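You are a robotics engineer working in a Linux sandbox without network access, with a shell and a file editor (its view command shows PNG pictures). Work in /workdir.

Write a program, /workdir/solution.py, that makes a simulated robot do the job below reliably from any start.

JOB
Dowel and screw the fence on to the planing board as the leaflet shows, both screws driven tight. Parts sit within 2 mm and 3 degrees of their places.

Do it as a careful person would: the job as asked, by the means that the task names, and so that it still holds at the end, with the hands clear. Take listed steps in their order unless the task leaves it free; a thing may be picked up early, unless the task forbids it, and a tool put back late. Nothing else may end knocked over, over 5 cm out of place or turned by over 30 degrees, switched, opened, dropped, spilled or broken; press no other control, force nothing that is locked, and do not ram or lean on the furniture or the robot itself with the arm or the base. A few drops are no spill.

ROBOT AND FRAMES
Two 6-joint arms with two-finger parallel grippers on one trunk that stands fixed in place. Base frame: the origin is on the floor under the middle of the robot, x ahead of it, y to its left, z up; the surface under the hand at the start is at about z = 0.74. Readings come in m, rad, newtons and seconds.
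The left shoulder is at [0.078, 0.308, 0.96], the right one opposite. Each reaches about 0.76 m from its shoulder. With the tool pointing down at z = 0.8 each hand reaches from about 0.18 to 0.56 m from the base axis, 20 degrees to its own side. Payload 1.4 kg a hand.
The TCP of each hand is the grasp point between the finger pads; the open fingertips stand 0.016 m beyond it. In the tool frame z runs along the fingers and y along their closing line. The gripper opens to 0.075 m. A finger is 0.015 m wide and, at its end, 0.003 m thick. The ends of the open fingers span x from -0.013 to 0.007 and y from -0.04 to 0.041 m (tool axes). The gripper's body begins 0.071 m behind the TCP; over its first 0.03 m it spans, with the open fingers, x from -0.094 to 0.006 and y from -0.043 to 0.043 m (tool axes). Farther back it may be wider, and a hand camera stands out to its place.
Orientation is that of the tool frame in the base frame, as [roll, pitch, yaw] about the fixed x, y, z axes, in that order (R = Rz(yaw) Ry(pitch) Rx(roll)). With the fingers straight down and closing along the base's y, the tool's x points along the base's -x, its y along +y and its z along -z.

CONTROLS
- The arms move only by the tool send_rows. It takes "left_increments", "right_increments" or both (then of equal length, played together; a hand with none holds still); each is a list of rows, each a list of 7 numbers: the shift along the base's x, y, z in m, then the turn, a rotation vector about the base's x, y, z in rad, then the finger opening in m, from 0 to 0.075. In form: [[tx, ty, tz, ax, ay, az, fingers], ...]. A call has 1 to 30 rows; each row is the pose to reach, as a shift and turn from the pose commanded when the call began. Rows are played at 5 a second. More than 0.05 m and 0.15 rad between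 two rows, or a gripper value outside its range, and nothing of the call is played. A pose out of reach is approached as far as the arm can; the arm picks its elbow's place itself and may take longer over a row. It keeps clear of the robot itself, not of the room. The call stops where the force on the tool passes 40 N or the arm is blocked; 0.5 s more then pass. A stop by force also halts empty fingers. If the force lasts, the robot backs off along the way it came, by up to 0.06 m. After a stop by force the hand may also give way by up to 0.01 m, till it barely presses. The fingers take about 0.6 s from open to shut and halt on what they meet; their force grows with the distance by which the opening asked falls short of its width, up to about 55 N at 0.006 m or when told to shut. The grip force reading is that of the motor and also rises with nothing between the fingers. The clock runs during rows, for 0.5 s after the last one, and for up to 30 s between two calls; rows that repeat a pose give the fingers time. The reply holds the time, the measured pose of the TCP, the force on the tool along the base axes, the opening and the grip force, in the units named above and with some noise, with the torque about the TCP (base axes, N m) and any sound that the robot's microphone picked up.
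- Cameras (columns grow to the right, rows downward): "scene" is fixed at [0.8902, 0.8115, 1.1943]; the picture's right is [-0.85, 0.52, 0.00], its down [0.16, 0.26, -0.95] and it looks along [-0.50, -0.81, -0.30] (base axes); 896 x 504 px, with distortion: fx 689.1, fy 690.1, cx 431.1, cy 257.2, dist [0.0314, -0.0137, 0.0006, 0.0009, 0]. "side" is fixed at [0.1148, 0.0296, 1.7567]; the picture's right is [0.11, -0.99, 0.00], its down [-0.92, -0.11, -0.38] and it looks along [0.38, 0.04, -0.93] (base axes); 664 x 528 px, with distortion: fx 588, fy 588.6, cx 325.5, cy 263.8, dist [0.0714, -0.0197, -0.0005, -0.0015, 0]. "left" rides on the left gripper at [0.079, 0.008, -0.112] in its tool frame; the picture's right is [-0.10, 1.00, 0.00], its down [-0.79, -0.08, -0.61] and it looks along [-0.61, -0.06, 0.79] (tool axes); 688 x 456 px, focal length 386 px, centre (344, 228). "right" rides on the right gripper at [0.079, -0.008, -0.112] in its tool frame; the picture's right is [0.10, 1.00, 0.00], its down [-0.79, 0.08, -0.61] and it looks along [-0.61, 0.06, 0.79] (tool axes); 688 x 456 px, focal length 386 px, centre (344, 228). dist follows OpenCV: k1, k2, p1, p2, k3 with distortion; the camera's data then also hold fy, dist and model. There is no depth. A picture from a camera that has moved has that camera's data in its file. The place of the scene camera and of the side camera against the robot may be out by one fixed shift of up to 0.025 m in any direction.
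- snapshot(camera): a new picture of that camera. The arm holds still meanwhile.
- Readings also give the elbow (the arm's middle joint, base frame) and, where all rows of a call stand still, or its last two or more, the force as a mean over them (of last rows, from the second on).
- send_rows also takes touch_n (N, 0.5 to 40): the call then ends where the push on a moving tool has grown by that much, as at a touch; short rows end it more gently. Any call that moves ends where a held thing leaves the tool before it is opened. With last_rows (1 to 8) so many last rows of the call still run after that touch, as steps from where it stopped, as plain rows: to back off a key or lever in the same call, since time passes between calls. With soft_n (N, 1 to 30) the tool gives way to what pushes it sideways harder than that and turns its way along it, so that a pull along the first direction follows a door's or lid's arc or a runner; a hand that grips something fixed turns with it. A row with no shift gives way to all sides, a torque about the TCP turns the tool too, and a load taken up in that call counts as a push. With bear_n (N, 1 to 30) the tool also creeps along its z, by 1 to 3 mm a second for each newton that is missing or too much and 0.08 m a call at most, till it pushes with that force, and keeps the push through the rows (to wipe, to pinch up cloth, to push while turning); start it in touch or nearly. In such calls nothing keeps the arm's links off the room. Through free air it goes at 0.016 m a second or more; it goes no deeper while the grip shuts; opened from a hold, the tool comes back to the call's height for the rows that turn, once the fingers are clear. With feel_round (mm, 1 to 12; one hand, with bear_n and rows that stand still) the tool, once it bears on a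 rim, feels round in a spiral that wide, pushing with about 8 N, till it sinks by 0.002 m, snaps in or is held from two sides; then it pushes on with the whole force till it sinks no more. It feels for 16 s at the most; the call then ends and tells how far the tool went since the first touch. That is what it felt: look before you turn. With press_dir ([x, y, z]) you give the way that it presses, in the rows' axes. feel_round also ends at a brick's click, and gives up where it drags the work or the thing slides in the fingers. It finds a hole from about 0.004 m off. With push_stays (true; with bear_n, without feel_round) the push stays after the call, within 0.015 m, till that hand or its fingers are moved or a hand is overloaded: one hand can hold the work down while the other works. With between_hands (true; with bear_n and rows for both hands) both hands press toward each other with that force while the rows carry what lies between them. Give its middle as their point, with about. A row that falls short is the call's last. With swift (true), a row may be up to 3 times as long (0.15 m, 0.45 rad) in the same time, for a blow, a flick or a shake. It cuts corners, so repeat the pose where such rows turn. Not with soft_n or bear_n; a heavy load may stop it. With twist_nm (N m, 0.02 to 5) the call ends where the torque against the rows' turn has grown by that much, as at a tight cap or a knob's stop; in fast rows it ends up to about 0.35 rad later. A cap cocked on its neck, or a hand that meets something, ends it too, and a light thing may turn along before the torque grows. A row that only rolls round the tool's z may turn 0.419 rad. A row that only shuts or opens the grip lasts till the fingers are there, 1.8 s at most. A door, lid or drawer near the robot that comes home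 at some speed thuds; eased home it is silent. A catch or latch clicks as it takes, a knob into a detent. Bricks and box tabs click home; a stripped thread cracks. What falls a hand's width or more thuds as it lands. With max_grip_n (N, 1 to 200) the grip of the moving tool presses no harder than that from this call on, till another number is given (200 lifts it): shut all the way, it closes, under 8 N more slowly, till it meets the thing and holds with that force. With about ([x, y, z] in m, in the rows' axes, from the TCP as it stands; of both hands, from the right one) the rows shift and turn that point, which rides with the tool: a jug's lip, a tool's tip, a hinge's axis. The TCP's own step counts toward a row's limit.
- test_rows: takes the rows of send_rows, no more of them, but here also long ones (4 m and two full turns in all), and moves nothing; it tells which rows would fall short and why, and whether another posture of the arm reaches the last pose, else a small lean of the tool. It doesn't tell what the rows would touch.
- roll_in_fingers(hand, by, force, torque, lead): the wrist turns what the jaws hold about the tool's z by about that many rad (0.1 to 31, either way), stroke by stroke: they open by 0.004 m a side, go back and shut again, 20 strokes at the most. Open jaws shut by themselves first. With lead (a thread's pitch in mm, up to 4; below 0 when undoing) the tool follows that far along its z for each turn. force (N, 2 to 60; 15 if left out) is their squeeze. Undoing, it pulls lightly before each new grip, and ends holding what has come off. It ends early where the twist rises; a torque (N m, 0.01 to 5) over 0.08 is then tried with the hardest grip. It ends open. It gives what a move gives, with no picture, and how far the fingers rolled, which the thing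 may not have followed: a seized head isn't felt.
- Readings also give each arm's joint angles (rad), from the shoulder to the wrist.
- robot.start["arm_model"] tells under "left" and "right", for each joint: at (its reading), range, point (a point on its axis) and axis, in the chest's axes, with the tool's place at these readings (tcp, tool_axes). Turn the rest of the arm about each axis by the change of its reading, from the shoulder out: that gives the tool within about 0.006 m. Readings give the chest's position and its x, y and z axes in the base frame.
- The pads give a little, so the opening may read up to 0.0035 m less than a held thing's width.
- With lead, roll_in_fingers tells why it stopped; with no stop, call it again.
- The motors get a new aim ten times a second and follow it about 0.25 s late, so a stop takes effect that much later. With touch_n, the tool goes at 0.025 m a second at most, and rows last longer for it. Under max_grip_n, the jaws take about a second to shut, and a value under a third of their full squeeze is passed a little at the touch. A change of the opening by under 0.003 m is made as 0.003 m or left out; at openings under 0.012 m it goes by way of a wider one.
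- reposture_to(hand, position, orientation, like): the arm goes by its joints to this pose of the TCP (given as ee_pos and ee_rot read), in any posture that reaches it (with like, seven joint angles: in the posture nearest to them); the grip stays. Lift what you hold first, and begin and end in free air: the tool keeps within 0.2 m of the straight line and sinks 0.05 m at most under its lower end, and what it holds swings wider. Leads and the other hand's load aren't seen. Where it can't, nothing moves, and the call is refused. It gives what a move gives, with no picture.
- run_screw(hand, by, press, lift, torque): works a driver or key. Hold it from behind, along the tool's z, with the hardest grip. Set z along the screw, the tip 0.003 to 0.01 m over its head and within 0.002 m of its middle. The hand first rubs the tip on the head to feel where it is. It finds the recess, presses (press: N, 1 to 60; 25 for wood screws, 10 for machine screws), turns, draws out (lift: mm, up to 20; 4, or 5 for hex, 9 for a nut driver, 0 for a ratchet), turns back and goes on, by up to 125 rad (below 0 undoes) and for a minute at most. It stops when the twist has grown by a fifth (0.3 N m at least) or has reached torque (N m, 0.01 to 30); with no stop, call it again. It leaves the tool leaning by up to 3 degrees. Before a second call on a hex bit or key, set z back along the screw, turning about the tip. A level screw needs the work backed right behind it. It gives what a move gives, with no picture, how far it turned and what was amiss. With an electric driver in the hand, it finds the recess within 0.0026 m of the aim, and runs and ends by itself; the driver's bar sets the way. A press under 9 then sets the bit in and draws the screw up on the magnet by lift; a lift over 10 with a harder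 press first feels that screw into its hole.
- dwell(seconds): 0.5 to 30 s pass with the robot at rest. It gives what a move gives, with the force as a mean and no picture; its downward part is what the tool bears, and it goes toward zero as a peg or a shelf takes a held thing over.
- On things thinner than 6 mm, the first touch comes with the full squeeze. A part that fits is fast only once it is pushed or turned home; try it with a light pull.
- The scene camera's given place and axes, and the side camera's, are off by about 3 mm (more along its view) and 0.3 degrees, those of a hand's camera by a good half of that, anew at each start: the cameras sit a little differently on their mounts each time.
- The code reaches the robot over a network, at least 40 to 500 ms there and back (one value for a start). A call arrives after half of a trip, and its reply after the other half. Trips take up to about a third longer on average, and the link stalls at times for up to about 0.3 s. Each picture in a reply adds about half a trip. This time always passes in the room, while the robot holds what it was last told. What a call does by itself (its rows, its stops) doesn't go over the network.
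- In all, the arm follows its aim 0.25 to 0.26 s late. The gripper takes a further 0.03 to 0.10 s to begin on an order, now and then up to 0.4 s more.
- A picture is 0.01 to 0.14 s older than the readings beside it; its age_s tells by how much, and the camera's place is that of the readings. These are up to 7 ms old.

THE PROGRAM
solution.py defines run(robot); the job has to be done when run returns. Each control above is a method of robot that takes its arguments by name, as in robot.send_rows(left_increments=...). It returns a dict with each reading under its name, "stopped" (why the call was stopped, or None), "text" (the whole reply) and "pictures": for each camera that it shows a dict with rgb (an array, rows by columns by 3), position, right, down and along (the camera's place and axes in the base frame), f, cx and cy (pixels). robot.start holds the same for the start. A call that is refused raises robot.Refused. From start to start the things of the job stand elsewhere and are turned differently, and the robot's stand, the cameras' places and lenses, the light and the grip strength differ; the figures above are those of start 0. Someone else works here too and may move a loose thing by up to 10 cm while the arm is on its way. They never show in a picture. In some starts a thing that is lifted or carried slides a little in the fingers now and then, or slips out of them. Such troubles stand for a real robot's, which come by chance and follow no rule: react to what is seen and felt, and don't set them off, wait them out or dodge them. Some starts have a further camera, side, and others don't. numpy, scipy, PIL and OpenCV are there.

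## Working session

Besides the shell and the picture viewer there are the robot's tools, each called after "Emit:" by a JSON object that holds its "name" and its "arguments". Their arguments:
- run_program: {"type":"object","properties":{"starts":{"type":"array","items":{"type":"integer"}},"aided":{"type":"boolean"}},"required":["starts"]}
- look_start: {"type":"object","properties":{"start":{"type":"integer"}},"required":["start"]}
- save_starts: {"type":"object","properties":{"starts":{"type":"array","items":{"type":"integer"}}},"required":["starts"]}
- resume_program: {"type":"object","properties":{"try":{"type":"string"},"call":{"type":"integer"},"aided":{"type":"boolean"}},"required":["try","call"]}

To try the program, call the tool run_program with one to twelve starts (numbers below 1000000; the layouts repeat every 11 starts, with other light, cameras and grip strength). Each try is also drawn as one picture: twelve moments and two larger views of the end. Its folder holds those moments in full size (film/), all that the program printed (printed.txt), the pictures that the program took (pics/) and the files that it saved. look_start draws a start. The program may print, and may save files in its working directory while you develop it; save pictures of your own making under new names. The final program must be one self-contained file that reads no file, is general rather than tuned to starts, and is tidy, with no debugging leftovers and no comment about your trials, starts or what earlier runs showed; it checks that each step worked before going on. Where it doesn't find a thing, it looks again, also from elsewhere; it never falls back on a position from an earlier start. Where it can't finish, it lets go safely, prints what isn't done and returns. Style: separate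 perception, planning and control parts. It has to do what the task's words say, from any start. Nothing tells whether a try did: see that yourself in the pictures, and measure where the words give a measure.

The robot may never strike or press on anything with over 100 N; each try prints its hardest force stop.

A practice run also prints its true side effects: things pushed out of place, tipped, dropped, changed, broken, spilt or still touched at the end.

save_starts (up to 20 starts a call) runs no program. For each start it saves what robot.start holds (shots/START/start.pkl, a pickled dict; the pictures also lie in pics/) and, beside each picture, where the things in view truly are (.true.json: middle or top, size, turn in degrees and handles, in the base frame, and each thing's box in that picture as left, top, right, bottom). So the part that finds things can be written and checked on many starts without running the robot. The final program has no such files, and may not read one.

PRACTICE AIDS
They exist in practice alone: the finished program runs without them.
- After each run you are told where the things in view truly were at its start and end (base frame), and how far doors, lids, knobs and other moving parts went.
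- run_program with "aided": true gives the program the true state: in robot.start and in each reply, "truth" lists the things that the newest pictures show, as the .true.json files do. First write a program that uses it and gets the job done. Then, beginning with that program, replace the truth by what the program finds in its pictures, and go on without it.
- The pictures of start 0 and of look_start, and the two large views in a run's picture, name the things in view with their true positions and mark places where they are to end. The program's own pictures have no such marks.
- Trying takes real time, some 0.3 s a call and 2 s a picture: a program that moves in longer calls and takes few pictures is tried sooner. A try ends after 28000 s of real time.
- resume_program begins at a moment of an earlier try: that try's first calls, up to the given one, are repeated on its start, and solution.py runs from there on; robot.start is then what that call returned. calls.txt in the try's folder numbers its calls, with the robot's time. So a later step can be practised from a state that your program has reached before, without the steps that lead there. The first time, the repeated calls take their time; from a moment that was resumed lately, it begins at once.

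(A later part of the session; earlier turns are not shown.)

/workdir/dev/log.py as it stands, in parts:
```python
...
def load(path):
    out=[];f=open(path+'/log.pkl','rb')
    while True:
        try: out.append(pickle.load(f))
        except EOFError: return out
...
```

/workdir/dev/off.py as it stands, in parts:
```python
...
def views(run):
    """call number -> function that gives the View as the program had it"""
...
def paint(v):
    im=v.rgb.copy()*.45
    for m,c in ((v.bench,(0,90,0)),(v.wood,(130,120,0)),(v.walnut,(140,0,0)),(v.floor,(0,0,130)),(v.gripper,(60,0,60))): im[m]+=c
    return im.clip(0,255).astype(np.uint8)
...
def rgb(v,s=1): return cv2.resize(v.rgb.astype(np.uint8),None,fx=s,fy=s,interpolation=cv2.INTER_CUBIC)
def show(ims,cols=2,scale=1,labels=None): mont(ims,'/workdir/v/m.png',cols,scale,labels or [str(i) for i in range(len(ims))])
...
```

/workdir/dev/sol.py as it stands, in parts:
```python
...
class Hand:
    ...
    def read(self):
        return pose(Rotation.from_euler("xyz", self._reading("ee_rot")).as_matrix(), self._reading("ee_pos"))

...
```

```bash
cd /workdir; for r in runs/050_start{11,12,15,16,17,18,20}; do echo "== $r"; W=120 dev/n $r | grep -e home -e TROUBLE -e surface -e "peck" -e CHECK | head -48; done
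```

```text
== runs/050_start11
30 CHECKPOINT findingtheparts
32 TROUBLE the dowel is no longer where it was sight_dowel:1107 < _fetch:1999 < _staged:1974 < fit:1960 < persist:2490
44 TROUBLE the dowel is no longer where it was sight_dowel:1107 < _fetch:1999 < _staged:1974 < fit:1960 < persist:2490
56 TROUBLE the dowel is no longer where it was sight_dowel:1107 < _fetch:1999 < _staged:1974 < fit:1960 < persist:2490
67 TROUBLE the dowel is no longer where it was sight_dowel:1107 < _fetch:1999 < _staged:1974 < fit:1960 < persist:2490
80 TROUBLE the dowel is no longer where it was sight_dowel:1107 < _fetch:1999 < _staged:1974 < fit:1960 < persist:2490
80 CHECKPOINT dowel1
82 TROUBLE the dowel is no longer where it was sight_dowel:1107 < _fetch:1999 < _staged:1974 < fit:1960 < persist:2490
94 TROUBLE the dowel is no longer where it was sight_dowel:1107 < _fetch:1999 < _staged:1974 < fit:1960 < persist:2490
106 TROUBLE the dowel is no longer where it was sight_dowel:1107 < _fetch:1999 < _staged:1974 < fit:1960 < persist:2490
154 surface 1.7
168 peck 0 [4.2 5 5.2]
179 home 13.7 off 1.0
191 home 6.3 off 1.6
201 home 6.4 off 2.0
210 home 6.0 off 2.0
220 home 6.2 off 1.6
230 home 5.9 off 0.9
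240 home 3.7 off 4.5
249 home 5.0 off 1.0
259 home 4.8 off 0.6
269 home 2.0 off 1.2
280 home 3.0 off 3.0
288 home 2.7 off 1.8
290 TROUBLE the dowel doesn't go home _press_home:2090 < fit:1962 < persist:2490
310 home 2.5 off 2.3
323 home 1.8 off 2.0
333 home 1.7 off 0.5
344 home 2.1 off 0.9
362 home -4.4 off 5.6
371 home 2.5 off 2.3
379 home 2.0 off 0.9
381 CHECKPOINT dowel2
381 CHECKPOINT thefence
381 CHECKPOINT screw1
381 CHECKPOINT screw2
== runs/050_start12
30 CHECKPOINT findingtheparts
69 surface 0.8
79 peck 0 [3.9 5.7 5.9]
97 home 13.2 off 1.0
106 home 4.8 off 1.1
117 home 0.5 off 0.3
128 home 1.4 off 1.1
130 CHECKPOINT dowel1
173 surface 3.6
182 peck 0 [3.2 5.8 6.5]
194 home 10.3 off 2.1
205 home 9.9 off 0.8
214 home 5.0 off 0.1
230 home 1.3 off 0.5
239 home 1.2 off 2.8
241 CHECKPOINT dowel2
280 surface -0.4 [[-0.2 -0.4 -0.6]
289 peck 0 [-3 -3.3 -4.4 -6.7] [-2.6 -3.4 -4 -6]
298 home 1 8.1 1.3
308 home 0 4.0 1.0
315 home 1 2.1 1.4
322 home 0 2.7 1.7
329 home 1 1.4 1.6
336 home 0 1.9 1.2
338 CHECKPOINT thefence
478 CHECKPOINT screw1
617 CHECKPOINT screw2
== runs/050_start15
30 CHECKPOINT findingtheparts
72 surface 5.5
85 peck 0 [3 4.9 6]
96 home 11.5 off 1.8
108 home 11.1 off 0.8
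122 home 5.7 off 0.6
137 home 5.6 off 1.6
144 home 5.8 off 0.8
155 home 5.7 off 1.3
164 home 5.7 off 2.1
179 home 5.5 off 2.2
187 home 5.7 off 1.8
194 home 5.3 off 0.3
207 home 5.5 off 0.4
218 home 5.7 off 2.5
220 TROUBLE the dowel doesn't go home _press_home:2090 < fit:1962 < persist:2490
243 home 5.6 off 0.6
256 home 5.2 off 1.5
264 home 5.1 off 1.4
278 home 4.9 off 2.3
290 home 5.2 off 0.9
301 home 4.5 off 0.1
311 home 1.8 off 0.6
323 home 2.4 off 0.8
335 home 1.4 off 2.2
345 home 1.7 off 0.5
347 CHECKPOINT dowel1
388 surface 8.5
402 peck 0 [3.7 5.7 7.3]
417 home 10.7 off 1.1
434 home 5.1 off 0.6
450 home 4.6 off 1.3
463 home 2.4 off 1.8
472 home 2.1 off 0.5
486 home 3.0 off 3.5
495 home 2.8 off 2.6
506 home 1.9 off 1.8
508 CHECKPOINT dowel2
511 TROUBLE the fence is no longer where it was _take:2123 < _fetch:2133 < fit:2103 < persist:2490
523 TROUBLE the fence is no longer where it was _take:2123 < _fetch:2133 < fit:2103 < persist:2490
535 TROUBLE the fence is no longer where it was _take:2123 < _fetch:2133 < fit:2103 < persist:2490
581 surface 1.0 [[0.7 -0.3 0.7]
590 peck 0 [-3.1 -3.6 -4.1 -6] [-2.9 -3.6 -3.7 -4.7]
600 home 1 10.6 0.9
610 home 0 6.4 2.4
618 home 1 5.6 2.6
626 home 0 5.2 1.0
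633 home 1 4.0 0.8
== runs/050_start16
30 CHECKPOINT findingtheparts
70 surface 1.3
81 peck 0 [0.3 0.3]
92 peck 1 [-0 0.2]
106 peck 2 [-0.3 0.4]
115 peck 3 [-0.3 0.1]
123 peck 4 [2.8 4 5.6]
135 home 12.5 off 1.4
143 home 11.9 off 0.9
154 home 6.0 off 2.8
165 home 5.4 off 0.7
175 home 4.7 off 0.4
185 home 1.1 off 1.3
197 home 0.6 off 1.2
199 CHECKPOINT dowel1
240 surface 1.9
249 peck 0 [3.9 7.8 8.3]
253 TROUBLE the right hand can't get there fingertips_on:1458 < _press_home:2070 < fit:1962 < persist:2490
272 home 10.4 off 3.4
281 home 9.9 off 1.3
293 home 6.0 off 3.7
301 home 6.0 off 2.0
309 home 5.8 off 2.6
321 home 5.6 off 0.2
330 home 4.5 off 1.9
345 home 4.5 off 3.5
353 home 4.3 off 2.7
361 home 4.5 off 1.1
370 home 1.5 off 3.7
379 home 1.3 off 2.7
381 TROUBLE the dowel doesn't go home _press_home:2090 < fit:1962 < persist:2490
405 home 1.4 off 0.7
416 home 0.5 off 2.7
424 home 1.2 off 1.9
433 home 1.1 off 3.1
447 home 0.5 off 1.5
457 home 0.8 off 1.5
468 home 0.8 off 0.9
479 home 0.8 off 2.9
481 CHECKPOINT dowel2
518 surface 0.9 [[0.3 -0.3 0.5]
526 peck 0 [-2.6 -3.7 -5.2 -6.7] [-2.6 -3.2 -4 -5.5]
536 home 1 8.5 1.4
545 home 0 3.8 2.2
552 home 1 2.9 1.4
560 home 0 2.7 0.6
567 home 1 2.1 0.2
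574 home 0 1.6 1.6
== runs/050_start17
30 CHECKPOINT findingtheparts
69 surface 3.8
77 peck 0 [3.1 5.5 7.9]
88 home 10.0 off 0.6
100 home 5.1 off 1.0
110 home 4.8 off 0.8
121 home 2.0 off 2.1
129 home 2.3 off 1.1
138 home 2.0 off 1.2
140 CHECKPOINT dowel1
164 TROUBLE the grip missed take:1901 < _fetch:2002 < _staged:1974 < fit:1960 < persist:2490
197 TROUBLE the grip missed take:1901 < _fetch:2002 < _staged:1974 < fit:1960 < persist:2490
230 TROUBLE the grip missed take:1901 < _fetch:2002 < _staged:1974 < fit:1960 < persist:2490
263 TROUBLE the grip missed take:1901 < _fetch:2002 < _staged:1974 < fit:1960 < persist:2490
296 TROUBLE the grip missed take:1901 < _fetch:2002 < _staged:1974 < fit:1960 < persist:2490
296 CHECKPOINT dowel2
296 CHECKPOINT thefence
296 CHECKPOINT screw1
296 CHECKPOINT screw2
== runs/050_start18
30 CHECKPOINT findingtheparts
70 surface 2.2
79 peck 0 [2.9 5 4.7]
90 home 12.7 off 0.8
99 home 5.7 off 0.6
108 home 4.9 off 0.4
119 home 1.3 off 1.1
130 home 1.9 off 2.2
132 CHECKPOINT dowel1
170 surface 2.6
179 peck 0 [2.7 4.2 3.7]
195 home 13.0 off 0.7
209 home 5.9 off 2.1
224 home 5.9 off 1.8
235 home 5.2 off 0.4
250 home 0.6 off 5.3
260 home 5.7 off 4.0
275 home 4.7 off 0.6
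285 home 2.1 off 1.6
293 home 1.9 off 2.3
308 home 2.0 off 2.2
316 home 1.7 off 0.6
326 home 2.3 off 1.7
328 TROUBLE the dowel doesn't go home _press_home:2090 < fit:1962 < persist:2490
349 home 2.4 off 3.4
365 home 1.9 off 2.5
380 home 1.5 off 1.9
394 home 2.7 off 1.7
404 home 3.2 off 1.1
414 home 1.2 off 3.1
425 home 2.4 off 2.1
440 home 1.9 off 0.5
456 home 2.7 off 3.3
471 home 1.4 off 0.2
473 CHECKPOINT dowel2
486 TROUBLE the left arm's move was cut short (stopped in row 8 (left hand): the held thing left the tool; the commanded
496 TROUBLE the fence has not been found need:1072 < fit:2102 < persist:2490
506 TROUBLE the fence has not been found need:1072 < fit:2102 < persist:2490
516 TROUBLE the fence has not been found need:1072 < fit:2102 < persist:2490
526 TROUBLE the fence has not been found need:1072 < fit:2102 < persist:2490
526 CHECKPOINT thefence
526 CHECKPOINT screw1
526 CHECKPOINT screw2
== runs/050_start20
30 CHECKPOINT findingtheparts
68 surface 7.1
76 peck 0 [2.9 3.8 6.5]
92 home 11.6 off 0.9
103 home 6.6 off 2.8
111 home 6.5 off 0.6
119 home 6.5 off 0.2
128 home 6.7 off 1.1
138 home 6.3 off 0.9
151 home 6.6 off 0.5
161 home 6.5 off 1.3
169 home 6.3 off 0.5
177 home 6.1 off 0.0
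185 home 6.1 off 1.6
192 home 6.2 off 0.4
195 TROUBLE the dowel doesn't go home _press_home:2090 < fit:1962 < persist:2490
217 home 6.8 off 1.3
225 home 6.2 off 0.6
234 home 6.2 off 2.0
242 home 6.1 off 0.3
253 home 6.0 off 1.3
262 home 6.0 off 1.2
270 home 5.8 off 0.7
282 home 6.0 off 0.2
291 home 5.8 off 0.4
301 home 5.4 off 0.5
317 home 5.4 off 0.6
326 home 5.7 off 0.3
329 TROUBLE the dowel doesn't go home _press_home:2090 < fit:1962 < persist:2490
351 home 6.5 off 1.0
366 home 6.0 off 0.8
374 home 5.8 off 1.2
383 home 5.6 off 1.4
394 home 5.8 off 0.7
406 home 5.7 off 2.0
414 home 6.0 off 0.7
424 home 5.9 off 1.0
432 home 5.5 off 1.6
441 home 5.5 off 0.7
449 home 5.7 off 1.2
459 home 5.5 off 0.9
462 TROUBLE the dowel doesn't go home _press_home:2090 < fit:1962 < persist:2490
480 home 5.5 off 2.1
495 home 5.6 off 0.7
507 home 5.6 off 1.1
515 home 5.4 off 0.6
530 home 5.5 off 0.7
543 home 5.5 off 0.8
```

```bash
cd /workdir; cat dev/off.py dev/log.py dev/hm.py dev/t5.py dev/sv.py; ls runs/050_start12; tail -30 runs/050_start12/printed.txt
```

```text
import sys,pickle,json,glob; sys.path.insert(0,'/workdir/dev')
exec(''.join(open(f).read() for f in sorted(glob.glob('/workdir/src/*.py'))))
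exec(open('/workdir/dev/harness.py').read())
from log import load,pic,last; from mont import mont
def note(*a): print('  note',*a)
def getjob(path): return _fix(_U(open(path,'rb')).load()[1])
def allof(path):
    out=[];f=open(path,'rb')
    while True:
        try: out.append(pickle.load(f))
        except EOFError: return out
def views(run):
    """call number -> function that gives the View as the program had it"""
    L={r['n']:r for n,a,r in load(run)}; out={}
    S=load(sorted(glob.glob('/workdir/runs/018_start0'))[0])[0][2]
    if 'arm_model' in L[min(L)]: S=L[min(L)]
    kin={s:Kinematics(S['arm_model'][s],S['chest position']) for s in ('left','right')}
    for d in allof(run+'/views.pkl'):
        def make(d=d,cal=None):
            if cal is None: cal=Calibration(kin); cal.terms=d['terms']; cal.bench_colours=dict(d.get('bench',{}))
            v=View(pic(L[d['n']]['pictures'][d['side']]),d['read'],Posture(**d['posture']),d['opening'],cal); v.held=d['held']; return v
        out[d['n']]=make
    return out
def paint(v):
    im=v.rgb.copy()*.45
    for m,c in ((v.bench,(0,90,0)),(v.wood,(130,120,0)),(v.walnut,(140,0,0)),(v.floor,(0,0,130)),(v.gripper,(60,0,60))): im[m]+=c
    return im.clip(0,255).astype(np.uint8)
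def dots(im,px,c,s=1,r=8):
    for p in np.reshape(px,(-1,2)):
        if np.all(np.abs(p)<3000): cv2.circle(im,tuple(np.round((p+.5)*s*8-4).astype(int)),r,c,-1,cv2.LINE_AA,3)
    return im
def rgb(v,s=1): return cv2.resize(v.rgb.astype(np.uint8),None,fx=s,fy=s,interpolation=cv2.INTER_CUBIC)
def show(ims,cols=2,scale=1,labels=None): mont(ims,'/workdir/v/m.png',cols,scale,labels or [str(i) for i in range(len(ims))])
def layout(k):
    T={}
    for f in glob.glob(f'/workdir/shots/{k}/pics/*.true.json'):
        for t in json.load(open(f))['things']:
            L=T.setdefault(t['name'],[])
            if not any(np.allclose(t['centre'],u['centre'],atol=.002) for u in L): L.append(t)
    return T
def yawtilt(T):
    z=T[:3,2]; y=T[:3,1]; yaw=np.arctan2(-y[0],y[1]); f=np.array([np.cos(yaw),np.sin(yaw),0]); return dg([yaw,np.arctan2(z@f,-z[2])],0)
def truecrew(k):
    class R: pass
    R.start=pickle.load(open(f'/workdir/shots/{k}/start.pkl','rb')); crew=Crew(R); S=crew.scene; S.clutter[:]=0; S.green[:]=True
    T=pickle.load(open('/workdir/dev/layouts.pkl','rb'))[k]
    for n,L in T.items():
        for t in L:
            if 'size' not in t or 'foot_top_z' not in t: continue
            c=t['centre']; f=flat_pose(c[0],c[1],t['yaw']*DEG)
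            if 'bed' in n: S.frames['bed']=flat_pose(c[0],c[1],wrap((t['yaw']-90)*DEG,np.pi))
            elif 'fence' in n: S.frames['fence']=f
            elif n=='tool block': S.frames['block']=f
            elif n=='screw stand': S.frames['stand']=f
            elif 'dowel' in n: S.dowels.append(flat_pose(c[0],c[1],(t['yaw']+90)*DEG,.744))
            elif 'screw' in n or c[0]>1.1 or abs(c[1])>.58: continue
            else:
                m=Plan.footprint(f,np.array(t['size'])); S.clutter[m]=np.maximum(S.clutter[m],min(.048,t['foot_top_z'][1]-.74))
    W=T.get('wood screw',[])
    if S[STAND] is None and len(W)==2:
        a,b=sorted((np.array(w['centre']) for w in W),key=lambda c:c[0]); y=np.arctan2(*(b-a)[1::-1]); S.frames['stand']=flat_pose(*a[:2],y)@pose(place=(-.015,0,0))
    return crew
import os,sys,pickle,cv2,numpy as np,glob
sys.path.insert(0,'/workdir/dev')
from mont import mont
def load(path):
    out=[];f=open(path+'/log.pkl','rb')
    while True:
        try: out.append(pickle.load(f))
        except EOFError: return out
def pic(p): return {**p,'rgb':cv2.imdecode(p['rgb'],1)}
def last(k=1): return sorted(glob.glob('/workdir/runs/*'))[-k]
if __name__=='__main__':
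    path=sys.argv[1] if sys.argv[1]!='-' else last()
    L=load(path); sh=[(r.get('n',i),a['camera'],r['pictures'][a['camera']]) for i,(n,a,r) in enumerate(L) if n=='snapshot' and a['camera'] in os.environ.get('CAM','left right')]
    print(path,' '.join(f'{i}{c[0:2]}' for i,c,p in sh))
    sel=eval(sys.argv[2]); sh=sh[sel] if isinstance(sel,slice) else [s for s in sh if s[0] in sel]
    crop=eval(sys.argv[5]) if len(sys.argv)>5 else (0,0,999,999)
    mont([pic(p)['rgb'][crop[1]:crop[3],crop[0]:crop[2]] for i,c,p in sh],'/workdir/v/m.png',int(sys.argv[3]),float(sys.argv[4]),[f'{i}{c}' for i,c,p in sh])
import sys; sys.path.insert(0,'/workdir/dev')
exec(open('/workdir/dev/off.py').read())
def hmap(scene,s=3,box=(.25,.85,-.35,.35)):
    H=scene.heights(); im=cv2.applyColorMap(np.clip(H/.06*255,0,255).astype(np.uint8),cv2.COLORMAP_VIRIDIS)[...,::-1].copy()
    im=cv2.resize(im,None,fx=s,fy=s,interpolation=cv2.INTER_NEAREST)
    for b in ((.06,-.3),(.06,.3)):
        for r in (.6,.7): cv2.circle(im,tuple((Plan.cells(np.array(b))[::-1]*s).astype(int)),int(r/Plan.CELL*s),(255,255,255),1)
    return im
def crop(im,s=3,box=(.3,.85,-.33,.35)):
    a=(Plan.cells(np.array(box[::2]))*s).astype(int); b=(Plan.cells(np.array(box[1::2]))*s).astype(int)
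    return im[a[0]:b[0],a[1]:b[1]][::-1,::-1].copy()
if __name__=='__main__':
    show([crop(hmap(getjob(f'runs/{r}.pkl').crew.scene)) for r in sys.argv[1:]],3,.62,sys.argv[1:])
import sys; sys.path.insert(0,'/workdir/dev')
exec(open('/workdir/dev/off.py').read())
def score(sp,T,op): return min(sp.room(T),sp.room(raised(T,.02))),min(sp.clearance(raised(T,h),op) for h in (0,HOVER))
for ck in ('050_start14/dowel2','050_start21/dowel2'):
    crew=getjob(f'runs/{ck}.pkl').crew; d=crew.scene.dowels[0]; print(ck,mm(d[:2,3],0),dg(yaw_of(d)))
    out=[]
    for sp in crew.spaces(d):
        for q,tilt,skew,off,side in itertools.product(range(4),(30,40,45,49,52,54),(0,-10,10,-20,20,-30,30,-40,40),(0,.005,.009),(0,-10,10,-20,20,-30,30)):
            if q%2 and (skew or off): continue
            R=aim(yaw_of(d)+(90*q+skew)*DEG,tilt*DEG,side*DEG); g=apply(d@pose(rot_z(q*np.pi/2)),(-off,0,-.004)); op=.046 if q%2 else .02
            T=pinch(R,g+UP*abs(np.sin(side*DEG))*op/2)
            if sp.room(T)>-.005:
                r,c=score(sp,T,op)
                if c>-.0015: out.append((sp.hand.side[0],q,tilt,skew,off,side,round(r*1000,1)))
    for name,f in (('plain',lambda o:o[4]==0 and o[5]==0 and abs(o[3])<=30),('off',lambda o:o[5]==0 and abs(o[3])<=30),('skew40',lambda o:o[5]==0),('side20',lambda o:abs(o[5])<=20 and abs(o[3])<=30),('side30',lambda o:abs(o[3])<=20)):
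        print('  ',name,sorted(filter(f,out),key=lambda o:-o[-1])[:2])
for ck in ('050_start24/thefence','050_start19/thefence','050_start20/findingtheparts','050_start17/findingtheparts','050_start12/findingtheparts'):
    crew=getjob(f'runs/{ck}.pkl').crew; d=crew.scene[FENCE]; print(ck,mm(d[:2,3],0),dg(yaw_of(d)))
    out=[]
    for sp in crew.spaces(FENCE):
        for q,tilt,skew,off,side,(h,op0) in itertools.product((0,2),(0,10,20,30,38,44,48,52),(0,-12,12,-22,22,-30,30,-36,36),(-.05,-.03,0,.03,.05,.058),(0,-12,12),((0,.058),(.008,.058),(.008,.05))):
            R=aim(yaw_of(d)+(90*q+skew)*DEG,tilt*DEG,side*DEG); g=apply(d@pose(rot_z(q*np.pi/2)),(-off,0,h)); op=.075 if skew else op0
            if side and h: continue
            T=pinch(R,g+UP*abs(np.sin(side*DEG))*op/2)
            if sp.room(T)>-.005:
                r,c=score(sp,T,op)
                if c>-.0015: out.append((sp.hand.side[0],q,tilt,skew,off,side,h,op,round(r*1000,1)))
    for name,f in (('plain',lambda o:o[5]==0 and o[3]==0 and o[6]==0 and 0<=o[4]<.055),('plain+',lambda o:o[5]==0 and o[3]==0),('skew',lambda o:o[5]==0),('side',lambda o:True)):
        print('  ',name,sorted(filter(f,out),key=lambda o:-o[-1])[:2])
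import sys; sys.path.insert(0,'/workdir/dev')
exec(open('/workdir/dev/off.py').read())
def resurvey(run,verbose=True,upto=30):
    V=views(run); crew=getjob(run+'/findingtheparts.pkl').crew
    cal=Calibration(crew.calibration.kinematics); scene=Scene(cal); vs=[]
    for n in sorted(V):
        if n>upto: break
        v=V[n](cal=cal); v.n=n
        if n<5: continue
        k=len(cal.sightings); scene.calibrate(v); vs.append(v)
        if verbose: print(n,v.side,len(cal.sightings)-k,round(cal.misfit),end=' | ')
    return cal,scene,vs
if __name__=='__main__':
    run='runs/050_start11'
    cal,scene,vs=resurvey(run); print()
    ims=[]
    for v in vs:
        v.update()
        if v.side=='left' or v.n in (7,13):
            f=BED.spot(v,scene[BED],0.001,0.2*DEG,8); print(v.n,f and (round(f.share,2),f.matched), round(v.shows(v.project(apply(scene[BED],BED.shape.points))).mean(),2))
            if v.n in (7,20,22,24): ims+=[dots(rgb(v),v.project(apply(scene[BED],BED.shape.points)),(255,0,0)),paint(v)]
    show(ims,4,0.55)
calls.txt
dowel1.pkl
dowel2.pkl
film
film.png
findingtheparts.pkl
log.pkl
notes.txt
pics
printed.txt
screw1.pkl
screw2.pkl
solution.py
thefence.pkl
views.pkl
The fence is dowelled and screwed on.
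```

```bash
cd /workdir; time python3 dev/t5.py; python3 dev/hm.py 050_start24/thefence 050_start19/thefence 050_start20/findingtheparts 050_start17/findingtheparts 050_start14/findingtheparts 050_start21/findingtheparts
```

```text
050_start14/dowel2 [680. -70.] -13.83
   plain [('r', 0, 40, 30, 0, 0, np.float64(-0.1)), ('r', 0, 40, 20, 0, 0, np.float64(-3.5))]
   off [('r', 0, 40, 30, 0.009, 0, np.float64(7.3)), ('r', 0, 40, 30, 0.005, 0, np.float64(4.0))]
   skew40 [('r', 0, 40, 30, 0.009, 0, np.float64(7.3)), ('r', 0, 40, 40, 0.009, 0, np.float64(7.1))]
   side20 [('r', 0, 40, 0, 0.009, 20, np.float64(30.9)), ('r', 1, 54, 0, 0, -20, np.float64(29.7))]
   side30 [('r', 1, 54, 0, 0, -30, np.float64(55.7)), ('r', 1, 52, 0, 0, -30, np.float64(54.5))]
050_start21/dowel2 [719. -74.] -88.04
   plain []
   off []
   skew40 []
   side20 [('r', 2, 52, -30, 0.009, -20, np.float64(19.5)), ('r', 2, 52, -30, 0.005, -20, np.float64(18.8))]
   side30 [('r', 2, 52, -20, 0.009, -30, np.float64(30.5)), ('r', 2, 52, -20, 0.005, -30, np.float64(29.8))]
050_start24/thefence [662. -38.] 83.13
   plain []
   plain+ []
   skew [('r', 0, 44, -36, 0.058, 0, 0.008, 0.075, np.float64(30.6)), ('r', 0, 44, -36, 0.058, 0, 0.008, 0.075, np.float64(30.6))]
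   side [('r', 0, 44, -36, 0.058, -12, 0, 0.075, np.float64(53.7)), ('r', 0, 44, -36, 0.05, -12, 0, 0.075, np.float64(50.5))]
050_start19/thefence [579. 159.] -8.48
   plain []
   plain+ [('l', 0, 20, 0, -0.03, 0, 0.008, 0.05, np.float64(1.8))]
   skew [('l', 0, 52, 36, -0.05, 0, 0, 0.075, np.float64(70.0)), ('l', 0, 52, 36, -0.05, 0, 0.008, 0.075, np.float64(69.9))]
   side [('l', 0, 48, 0, -0.05, 12, 0, 0.058, np.float64(95.7)), ('l', 0, 44, 0, -0.05, 12, 0, 0.058, np.float64(80.1))]
050_start20/findingtheparts [778. 110.] -38.17
   plain []
   plain+ []
   skew [('l', 0, 52, 22, 0.058, 0, 0.008, 0.075, np.float64(11.4)), ('l', 0, 52, 22, 0.058, 0, 0.008, 0.075, np.float64(11.4))]
   side [('l', 0, 52, 12, 0.058, 12, 0, 0.075, np.float64(16.4)), ('l', 0, 52, 36, 0.058, -12, 0, 0.075, np.float64(16.0))]
050_start17/findingtheparts [650.  17.] -89.19
   plain []
   plain+ []
   skew [('l', 0, 52, 36, 0.058, 0, 0.008, 0.075, np.float64(46.6)), ('l', 0, 52, 36, 0.058, 0, 0.008, 0.075, np.float64(46.6))]
   side [('r', 2, 52, -36, 0.05, -12, 0, 0.075, np.float64(61.6)), ('l', 0, 52, 36, 0.03, 12, 0, 0.075, np.float64(61.1))]
050_start12/findingtheparts [642.  54.] 56.54
   plain [('r', 0, 38, 0, 0.05, 0, 0, 0.058, np.float64(3.2))]
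   plain+ [('r', 0, 44, 0, 0.058, 0, 0.008, 0.058, np.float64(31.2)), ('r', 0, 44, 0, 0.058, 0, 0.008, 0.05, np.float64(31.2))]
   skew [('r', 0, 44, -30, 0.058, 0, 0.008, 0.075, np.float64(47.8)), ('r', 0, 44, -30, 0.058, 0, 0.008, 0.075, np.float64(47.8))]
   side [('l', 0, 52, -36, 0, -12, 0, 0.075, np.float64(59.9)), ('r', 0, 44, -12, 0.058, -12, 0, 0.075, np.float64(55.2))]
real	0m8.251s
user	0m8.116s
sys	0m0.090s
```

View /workdir/v/m.png

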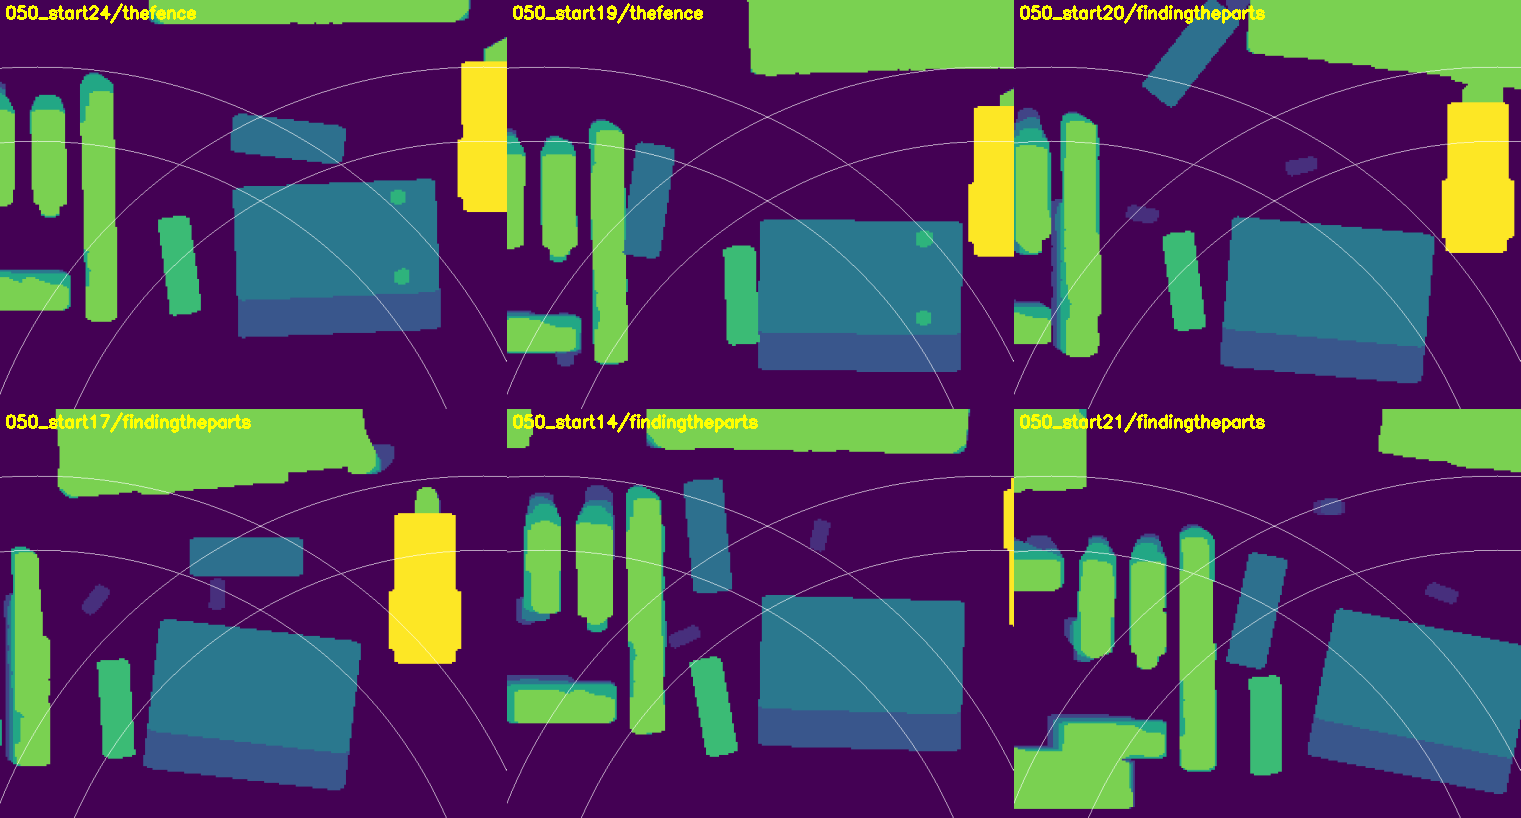

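```bash
cd /workdir; sed -n 478,492p runs/050_start18/calls.txt | cut -c1-220; python3 - <<'E'
import sys; sys.path.insert(0,'/workdir/dev')
exec(open('/workdir/dev/off.py').read())
L=load('runs/050_start18')
for n,a,r in L:
    if 483<=r['n']<=489:
        print(r['n'],n,r['clock'],r['left_ee_pos'],r['left_grip_width'],r['left_grasp_force'],r.get('heard'),[ (t['centre'],t.get('yaw'),t.get('tilt')) for t in r.get('truth',[]) if 'fence' in t['name']])
V=views('runs/050_start18')
ks=[k for k in V if 486<k<497]
show([rgb(V[k]()) for k in ks],2,.8,[str(k) for k in ks])
E
```

```text
478 683.4 s send_rows
479 684.5 s send_rows
480 685.5 s send_rows
481 687.5 s send_rows
482 688.7 s send_rows
483 690.5 s send_rows
484 691.7 s send_rows
485 693.5 s send_rows
486 696.1 s send_rows
487 698.2 s send_rows
488 701.8 s send_rows
489 702.1 s snapshot
490 705.3 s send_rows
491 705.5 s snapshot
492 708.6 s send_rows
483 send_rows 690.5 [0.619, 0.0862, 0.7654] 0.0394 55.3 None [([0.657, 0.1, 0.751], 7.0, 0)]
484 send_rows 691.7 [0.6191, 0.0855, 0.7658] 0.0394 55.3 None [([0.657, 0.1, 0.751], 7.0, 0)]
485 send_rows 693.5 [0.6151, 0.0861, 0.7946] 0.0394 54.9 None [([0.652, 0.1, 0.778], 7.0, 1)]
486 send_rows 696.1 [0.491, -0.0378, 0.8456] 0.0 42.1 None [([0.582, 0.031, 0.773], 15.0, 19)]
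487 send_rows 698.2 [0.492, -0.0377, 0.9019] 0.0 42.7 None [([0.582, 0.031, 0.773], 15.0, 19)]
488 send_rows 701.8 [0.6121, 0.2986, 0.8617] 0.0 42.4 None [([0.582, 0.031, 0.773], 15.0, 19)]Traceback (most recent call last):
  File "<stdin>", line 6, in <module>
KeyError: 'clock'
```

View /workdir/v/m.png

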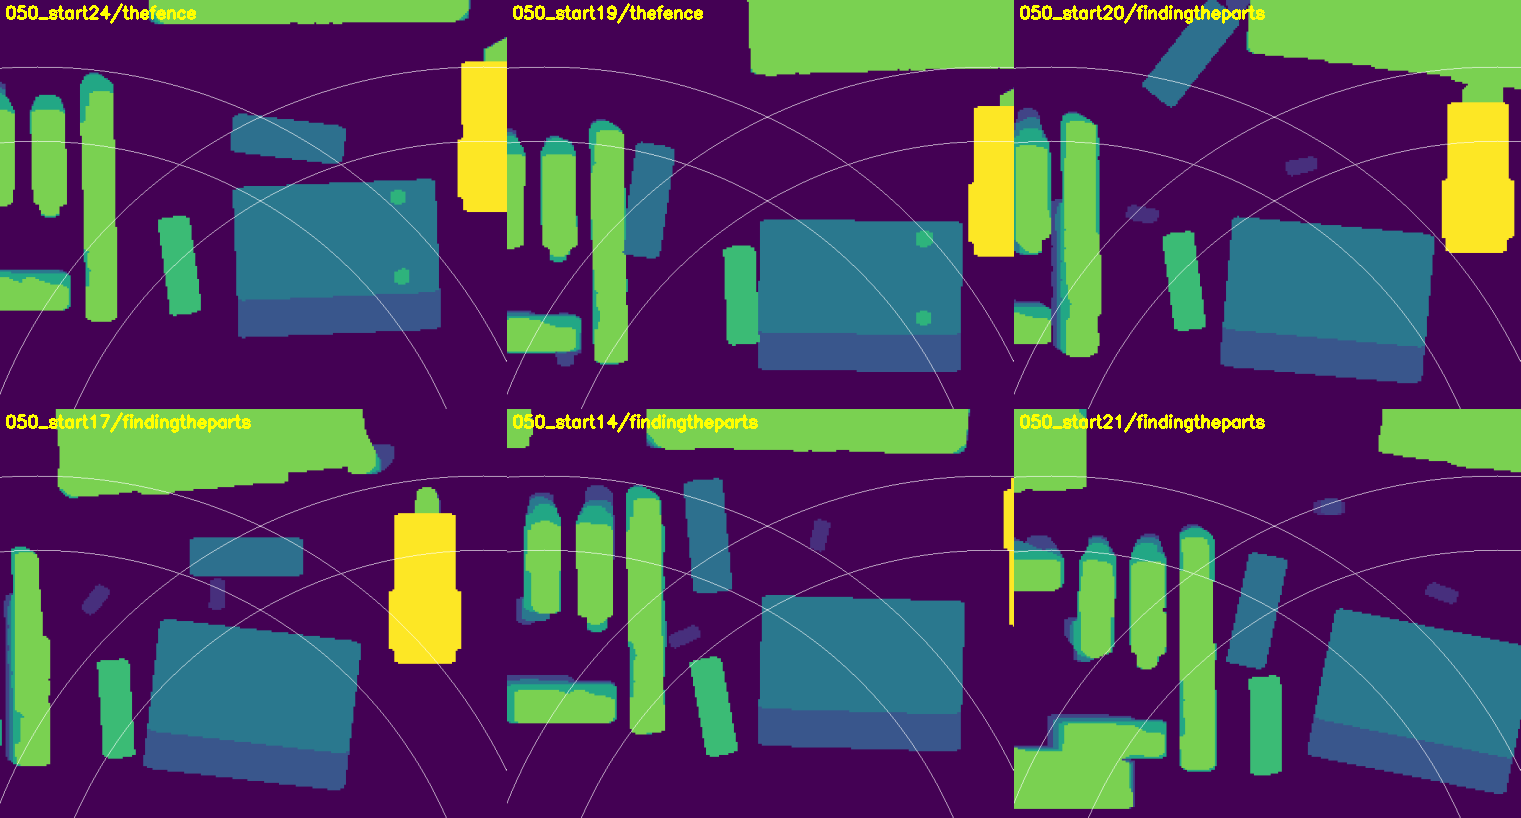

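```bash
cd /workdir; python3 - <<'E'
import sys; sys.path.insert(0,'/workdir/dev')
exec(open('/workdir/dev/off.py').read())
V=views('runs/050_start18')
ks=[k for k in V if 486<k<497]
show([rgb(V[k]()) for k in ks],2,.8,[str(k) for k in ks])
E
```

```text
(no output)
```

View /workdir/v/m.png

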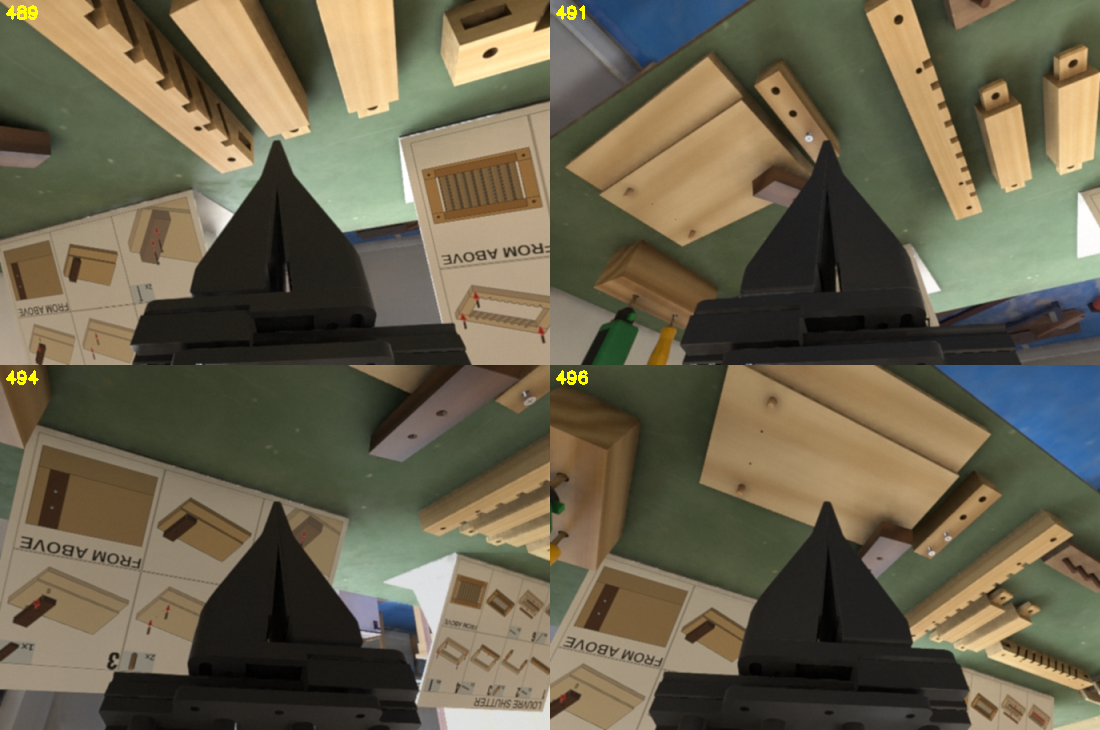

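```bash
cd /workdir; for r in 033 034 035 036 037; do echo "== $r"; W=150 dev/n $r | grep -e TROUBLE -e take -e put -e CHECK -e Trouble| head -20; done; ls -d runs/03*
```

```text
== 033
316 take left height 1.8 width 39.6
 self._take(grip)
 File "solution.py", line 1882, in _take
 crew.take(grip, scene[FENCE], box_skin(FENCE_SIZE))
 File "solution.py", line 1704, in take
 raise Trouble(f"the {self.side} arm's move was cut short ({reply['stopped'] or 'out of reach'})")
<run_path>.Trouble: the left arm's move was cut short (stopped in row 5 (left hand): the held thing left the tool; the commanded pose is now the measu
== 034
316 CHECKPOINT dowel1
325 take left height 2.8 width 39.6
332 put 1.6
340 CHECKPOINT fetched
351 take right height 0.0 width 39.6
353 CHECKPOINT taken
380 CHECKPOINT seated
500 CHECKPOINT fence
== 035
== 036
610 CHECKPOINT fence
== 037
30 CHECKPOINT survey
40 take left height 2.1 width 6.5
46 put 0.8
59 take right height 3.0 width 6.5
131 CHECKPOINT dowel0
138 take right height 1.9 width 6.5
144 put 1.8
156 take right height 2.7 width 6.5
254 CHECKPOINT dowel1
264 take left height 1.6 width 39.6
271 put 5.8
283 take right height 0.0 width 39.6
379 CHECKPOINT fence
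runs/030_start0
runs/031_start0
runs/032_start0
runs/033_start0
runs/034_start0
runs/035_start0
runs/036_start0
runs/037_start0
runs/038_start0
runs/039_start0
```

```bash
cd /workdir; for r in 043 044 045 046 047 048 049 050_start12 050_start16; do echo "== $r"; W=150 dev/n $r | grep -e "in hand" | head -20; done; python3 - <<'E'
import sys; sys.path.insert(0,'/workdir/dev')
exec(open('/workdir/dev/off.py').read())
for run,a,b in (('runs/033_start0',314,319),('runs/050_start18',484,486)):
  L=load(run)
  for n,ar,r in L:
    if a<=r['n']<=b and 'clock' in r:
        print(r['n'],n,r['clock'],r['left_ee_pos'],r['left_ee_rot'],r['left_grip_width'],r['left_grasp_force'],r.get('heard'),[ (t['centre'],t.get('yaw'),t.get('tilt')) for t in r.get('truth',[]) if 'fence' in t['name']], len(ar.get('left_increments',[])))
        if r['stopped']: print(np.array(ar['left_increments']), r['text'][:400])
E
```

```text
== 043
397 in hand [1.3 0.2 3.9] [1.3 -0.2 153.1]
400 in hand [-0.4 -1.2 0] [1.1 1 152.8]
432 in hand [0.1 1.6 0.1] [0.6 -0.9 153]
436 in hand [0.5 -1.1 -0.1] [0.9 -0 153.3]
460 in hand [0 1.5 -0.6] [0.6 -0.9 153.1]
521 in hand [-0.1 -1.2 -0.8] [0.9 0.1 152.5]
613 in hand [-2.5 1.4 -1] [0.5 -0.6 149.9]
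617 in hand [-0.7 -1.2 0.6] [-0.5 0.5 149.6]
== 044
396 in hand [2.4 0.6 5.8] [1.5 -0.6 154.8]
439 in hand [1.4 -0.1 8] [0.9 -0.7 160.1]
441 in hand [0.1 -0.5 5.1] [0.6 -0.2 162.8]
461 in hand [-0.9 -0.3 1.7] [-0.2 0.1 163]
== 045
387 in hand [-1.2 -0.4 1.1] [-0 0.2 149.6]
398 in hand [0.9 0.4 -0.8] [0.6 -0.2 150]
432 in hand [1.2 0 -1] [1.5 -0.3 150.6]
== 046
387 in hand [-2.7 0.3 1.3] [-0.6 0.1 147.3]
396 in hand [1.8 -0.1 1.8] [0.2 -0.3 149.8]
424 in hand [1.4 0.4 -0.3] [0.8 -0.8 150.8]
430 in hand [0 0.1 3.5] [0.2 -0.9 152.6]
432 in hand [0.7 -0.3 -1.3] [1.2 -0.5 152.5]
482 in hand [-0.5 -0.4 1.2] [-0.3 -0.3 152.7]
== 047
405 in hand [0.7 -0.3 -0.9] [1.9 0.2 150.3]
410 in hand [-0.2 0.9 1.2] [1.7 -0.8 150.6]
431 in hand [2.4 -0.1 3.1] [2.6 -0.8 154.2]
435 in hand [-1.2 -0.4 1.2] [2.7 -0.3 153.7]
499 in hand [0.3 -1.6 0] [1.8 1.2 154]
540 in hand [-0.4 1.5 0.1] [1.5 -0.4 153.7]
542 in hand [0.2 -1.5 0.1] [1.5 1.2 153.9]
544 in hand [0.7 1.2 0.1] [1.7 -0.2 154.6]
564 in hand [0.5 0 5.9] [1.8 -0.3 158]
== 048
387 in hand [-2.5 0.2 1.9] [0.3 0.3 149.4]
397 in hand [0.9 0.2 -1] [1 -0.1 149.7]
431 in hand [2.5 -1.7 7.9] [-0.2 1.1 155.8]
433 in hand [0.9 0.7 -0.5] [0.2 0.2 156.3]
544 in hand [-0.9 0.7 0.8] [0 -0.4 155.9]
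619 in hand [3.1 -0.7 5.9] [1 0.2 161.7]
== 049
390 in hand [-1.5 -0.1 -0.5] [0.2 -0.1 149.1]
416 in hand [3.1 -0.1 6.8] [1.3 -0.1 155.1]
454 in hand [-1 -0.4 1.1] [0.8 0.2 154.8]
537 in hand [3.9 0.9 -1.3] [1.9 -0.6 157.5]
542 in hand [-1.1 -0.6 0.7] [1.7 0 156.8]
582 in hand [1.3 0 4.4] [1.2 0.1 160.2]
660 in hand [0.9 0.5 -1.6] [2.3 -0.6 160.2]
665 in hand [0.3 -0.9 4] [1.4 0.3 162.4]
667 in hand [0.4 1.3 -0.4] [1.4 -1 162.6]
== 050_start12
348 in hand [-0.5 1.8 0.1] [-0.1 -0.7 149.1]
358 in hand [0.2 -1.3 0.4] [0.5 0.3 149.5]
476 in hand [0.3 -0.1 -1.3] [1.6 0.1 149.1]
485 in hand [-0.7 0.1 1.3] [0.6 -0 149.1]
487 in hand [1.1 -0.4 -0.5] [0.8 0.4 149.8]
521 in hand [-0.8 1.2 0.5] [0.2 -0.8 149.3]
618 in hand [0.3 -1.6 -1.2] [1.7 0.7 149]
620 in hand [-0.7 1.6 1.5] [0.1 -0.7 149.1]
== 050_start16
607 in hand [-1.1 2 0.5] [0.3 -0.8 150.4]
616 in hand [0.5 -1.1 -0.9] [1.1 -0.3 150.4]
759 in hand [1.6 0.4 -0.8] [0.7 -0.9 151.4]
762 in hand [-0.7 -0.8 -1.2] [1 -0.5 150.2]
792 in hand [1.2 -0.1 -0.4] [1.8 -0.4 151.1]
796 in hand [-1.4 -0.2 0.9] [1 -0.1 150.2]
809 in hand [-0.9 -0.9 1.2] [0 0.6 150]
811 in hand [0.7 1.2 -0.2] [0.7 -0.5 150.4]
899 in hand [0.9 -0.2 -1.7] [2.1 -0.2 150.4]
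904 in hand [-1 0.4 0.9] [0.5 -0.6 150]
314 send_rows 495.7 [0.6328, 0.0166, 0.7608] [-3.088, 0.855, -3.101] 0.0583 0.4 None [([0.638, 0.02, 0.751], -179.0, 0)] 4
315 send_rows 496.9 [0.6326, 0.017, 0.7603] [-3.089, 0.853, -3.108] 0.0583 0.1 None [([0.638, 0.02, 0.751], -179.0, 0)] 2
316 send_rows 498.9 [0.6326, 0.0168, 0.7607] [-3.091, 0.856, -3.108] 0.0396 55.3 None [([0.638, 0.02, 0.751], -179.0, 0)] 4
317 send_rows 500.2 [0.6343, 0.0167, 0.762] [-3.091, 0.859, -3.103] 0.0396 55.4 None [([0.639, 0.019, 0.751], -179.0, 0)] 2
318 send_rows 502.1 [0.6351, 0.0195, 0.7928] [-3.092, 0.854, -3.1] 0.0 42.3 None [([0.635, 0.022, 0.751], -178.0, 0)] 5
[[ 0.0028  0.0017  0.0037  0.0002 -0.0034  0.0042  0.    ]
 [ 0.0041  0.0027  0.0152  0.0003 -0.0051  0.0061  0.    ]
 [ 0.0041  0.003   0.0293  0.0002 -0.0052  0.0061  0.    ]
 [ 0.0041  0.0032  0.0385  0.0002 -0.0053  0.0061  0.    ]
 [ 0.0041  0.0032  0.0406  0.0002 -0.0053  0.0061  0.    ]] clock: 502.1
left_ee_pos: [0.6351, 0.0195, 0.7928]
left_ee_rot: [-3.092, 0.854, -3.1]
left_ft_force: [-0.1, -0.3, -0.1]
left_moment: [-0.03, 0.01, -0.01]
left_grip_width: 0.0
left_grasp_force: 42.3
left_joint angles: [0.524, 1.15, 0.0, 0.986, 0.216, 1.941, 0.387]
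left_elbow: [0.286, 0.1689, 1.068]
right_ee_pos: [0.2951, -0.3828, 0.9768]
right_ee_rot: [-3.124, 0.096, 3.089]
right_ft_force: [0.2, 0.
484 send_rows 691.7 [0.6191, 0.0855, 0.7658] [3.14, 0.588, -3.0] 0.0394 55.3 None [([0.657, 0.1, 0.751], 7.0, 0)] 2
485 send_rows 693.5 [0.6151, 0.0861, 0.7946] [3.131, 0.572, -3.002] 0.0394 54.9 None [([0.652, 0.1, 0.778], 7.0, 1)] 5
486 send_rows 696.1 [0.491, -0.0378, 0.8456] [3.138, 0.559, -3.047] 0.0 42.1 None [([0.582, 0.031, 0.773], 15.0, 19)] 10
[[-0.0061  0.0025  0.0049  0.0131  0.0352  0.0045  0.    ]
 [-0.0137 -0.0082  0.0212  0.0117  0.0351  0.0013  0.    ]
 [-0.0324 -0.0341  0.0262  0.0084  0.0345 -0.007   0.    ]
 [-0.0528 -0.0587  0.0311  0.0053  0.033  -0.0156  0.    ]
 [-0.0748 -0.0818  0.0359  0.0023  0.0304 -0.0246  0.    ]
 [-0.0984 -0.1034  0.0407 -0.0009  0.0267 -0.034   0.    ]
 [-0.1235 -0.1232  0.0453 -0.0042  0.022  -0.044   0.    ]
 [-0.1463 -0.139   0.045  -0.0074  0.017  -0.0531  0.    ]
 [-0.146  -0.1391  0.024  -0.0073  0.0171 -0.0531  0.    ]
 [-0.146  -0.1391  0.0191 -0.0073  0.0171 -0.0531  0.    ]] clock: 696.1
left_ee_pos: [0.491, -0.0378, 0.8456]
left_ee_rot: [3.138, 0.559, -3.047]
left_ft_force: [-0.7, 0.6, 0.7]
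left_moment: [0.0, 0.01, -0.04]
left_grip_width: 0.0
left_grasp_force: 42.1
left_joint angles: [0.733, 0.946, 0.0, 1.009, 0.789, 1.974, 0.747]
left_elbow: [0.234, 0.1429, 1.114]
right_ee_pos: [0.3079, -0.3734, 0.995]
right_ee_rot: [-3.138, 0.152, -3.117]
right_ft_force: [0.3, 0.2,
```

```bash
cd /workdir; python3 - <<'E'
import sys; sys.path.insert(0,'/workdir/dev')
exec(open('/workdir/dev/off.py').read())
V=views('runs/050_start18')
ims=[paint(V[k]()) for k in (491,494,496)]
V=views('runs/050_start15'); v=V[511](); ims+=[rgb(v),paint(v)]
V=views('runs/050_start12'); k=[k for k in V if k>241][0]; v=V[k](); ims+=[rgb(v)]
show(ims,3,.72)
E
```

```text
(no output)
```

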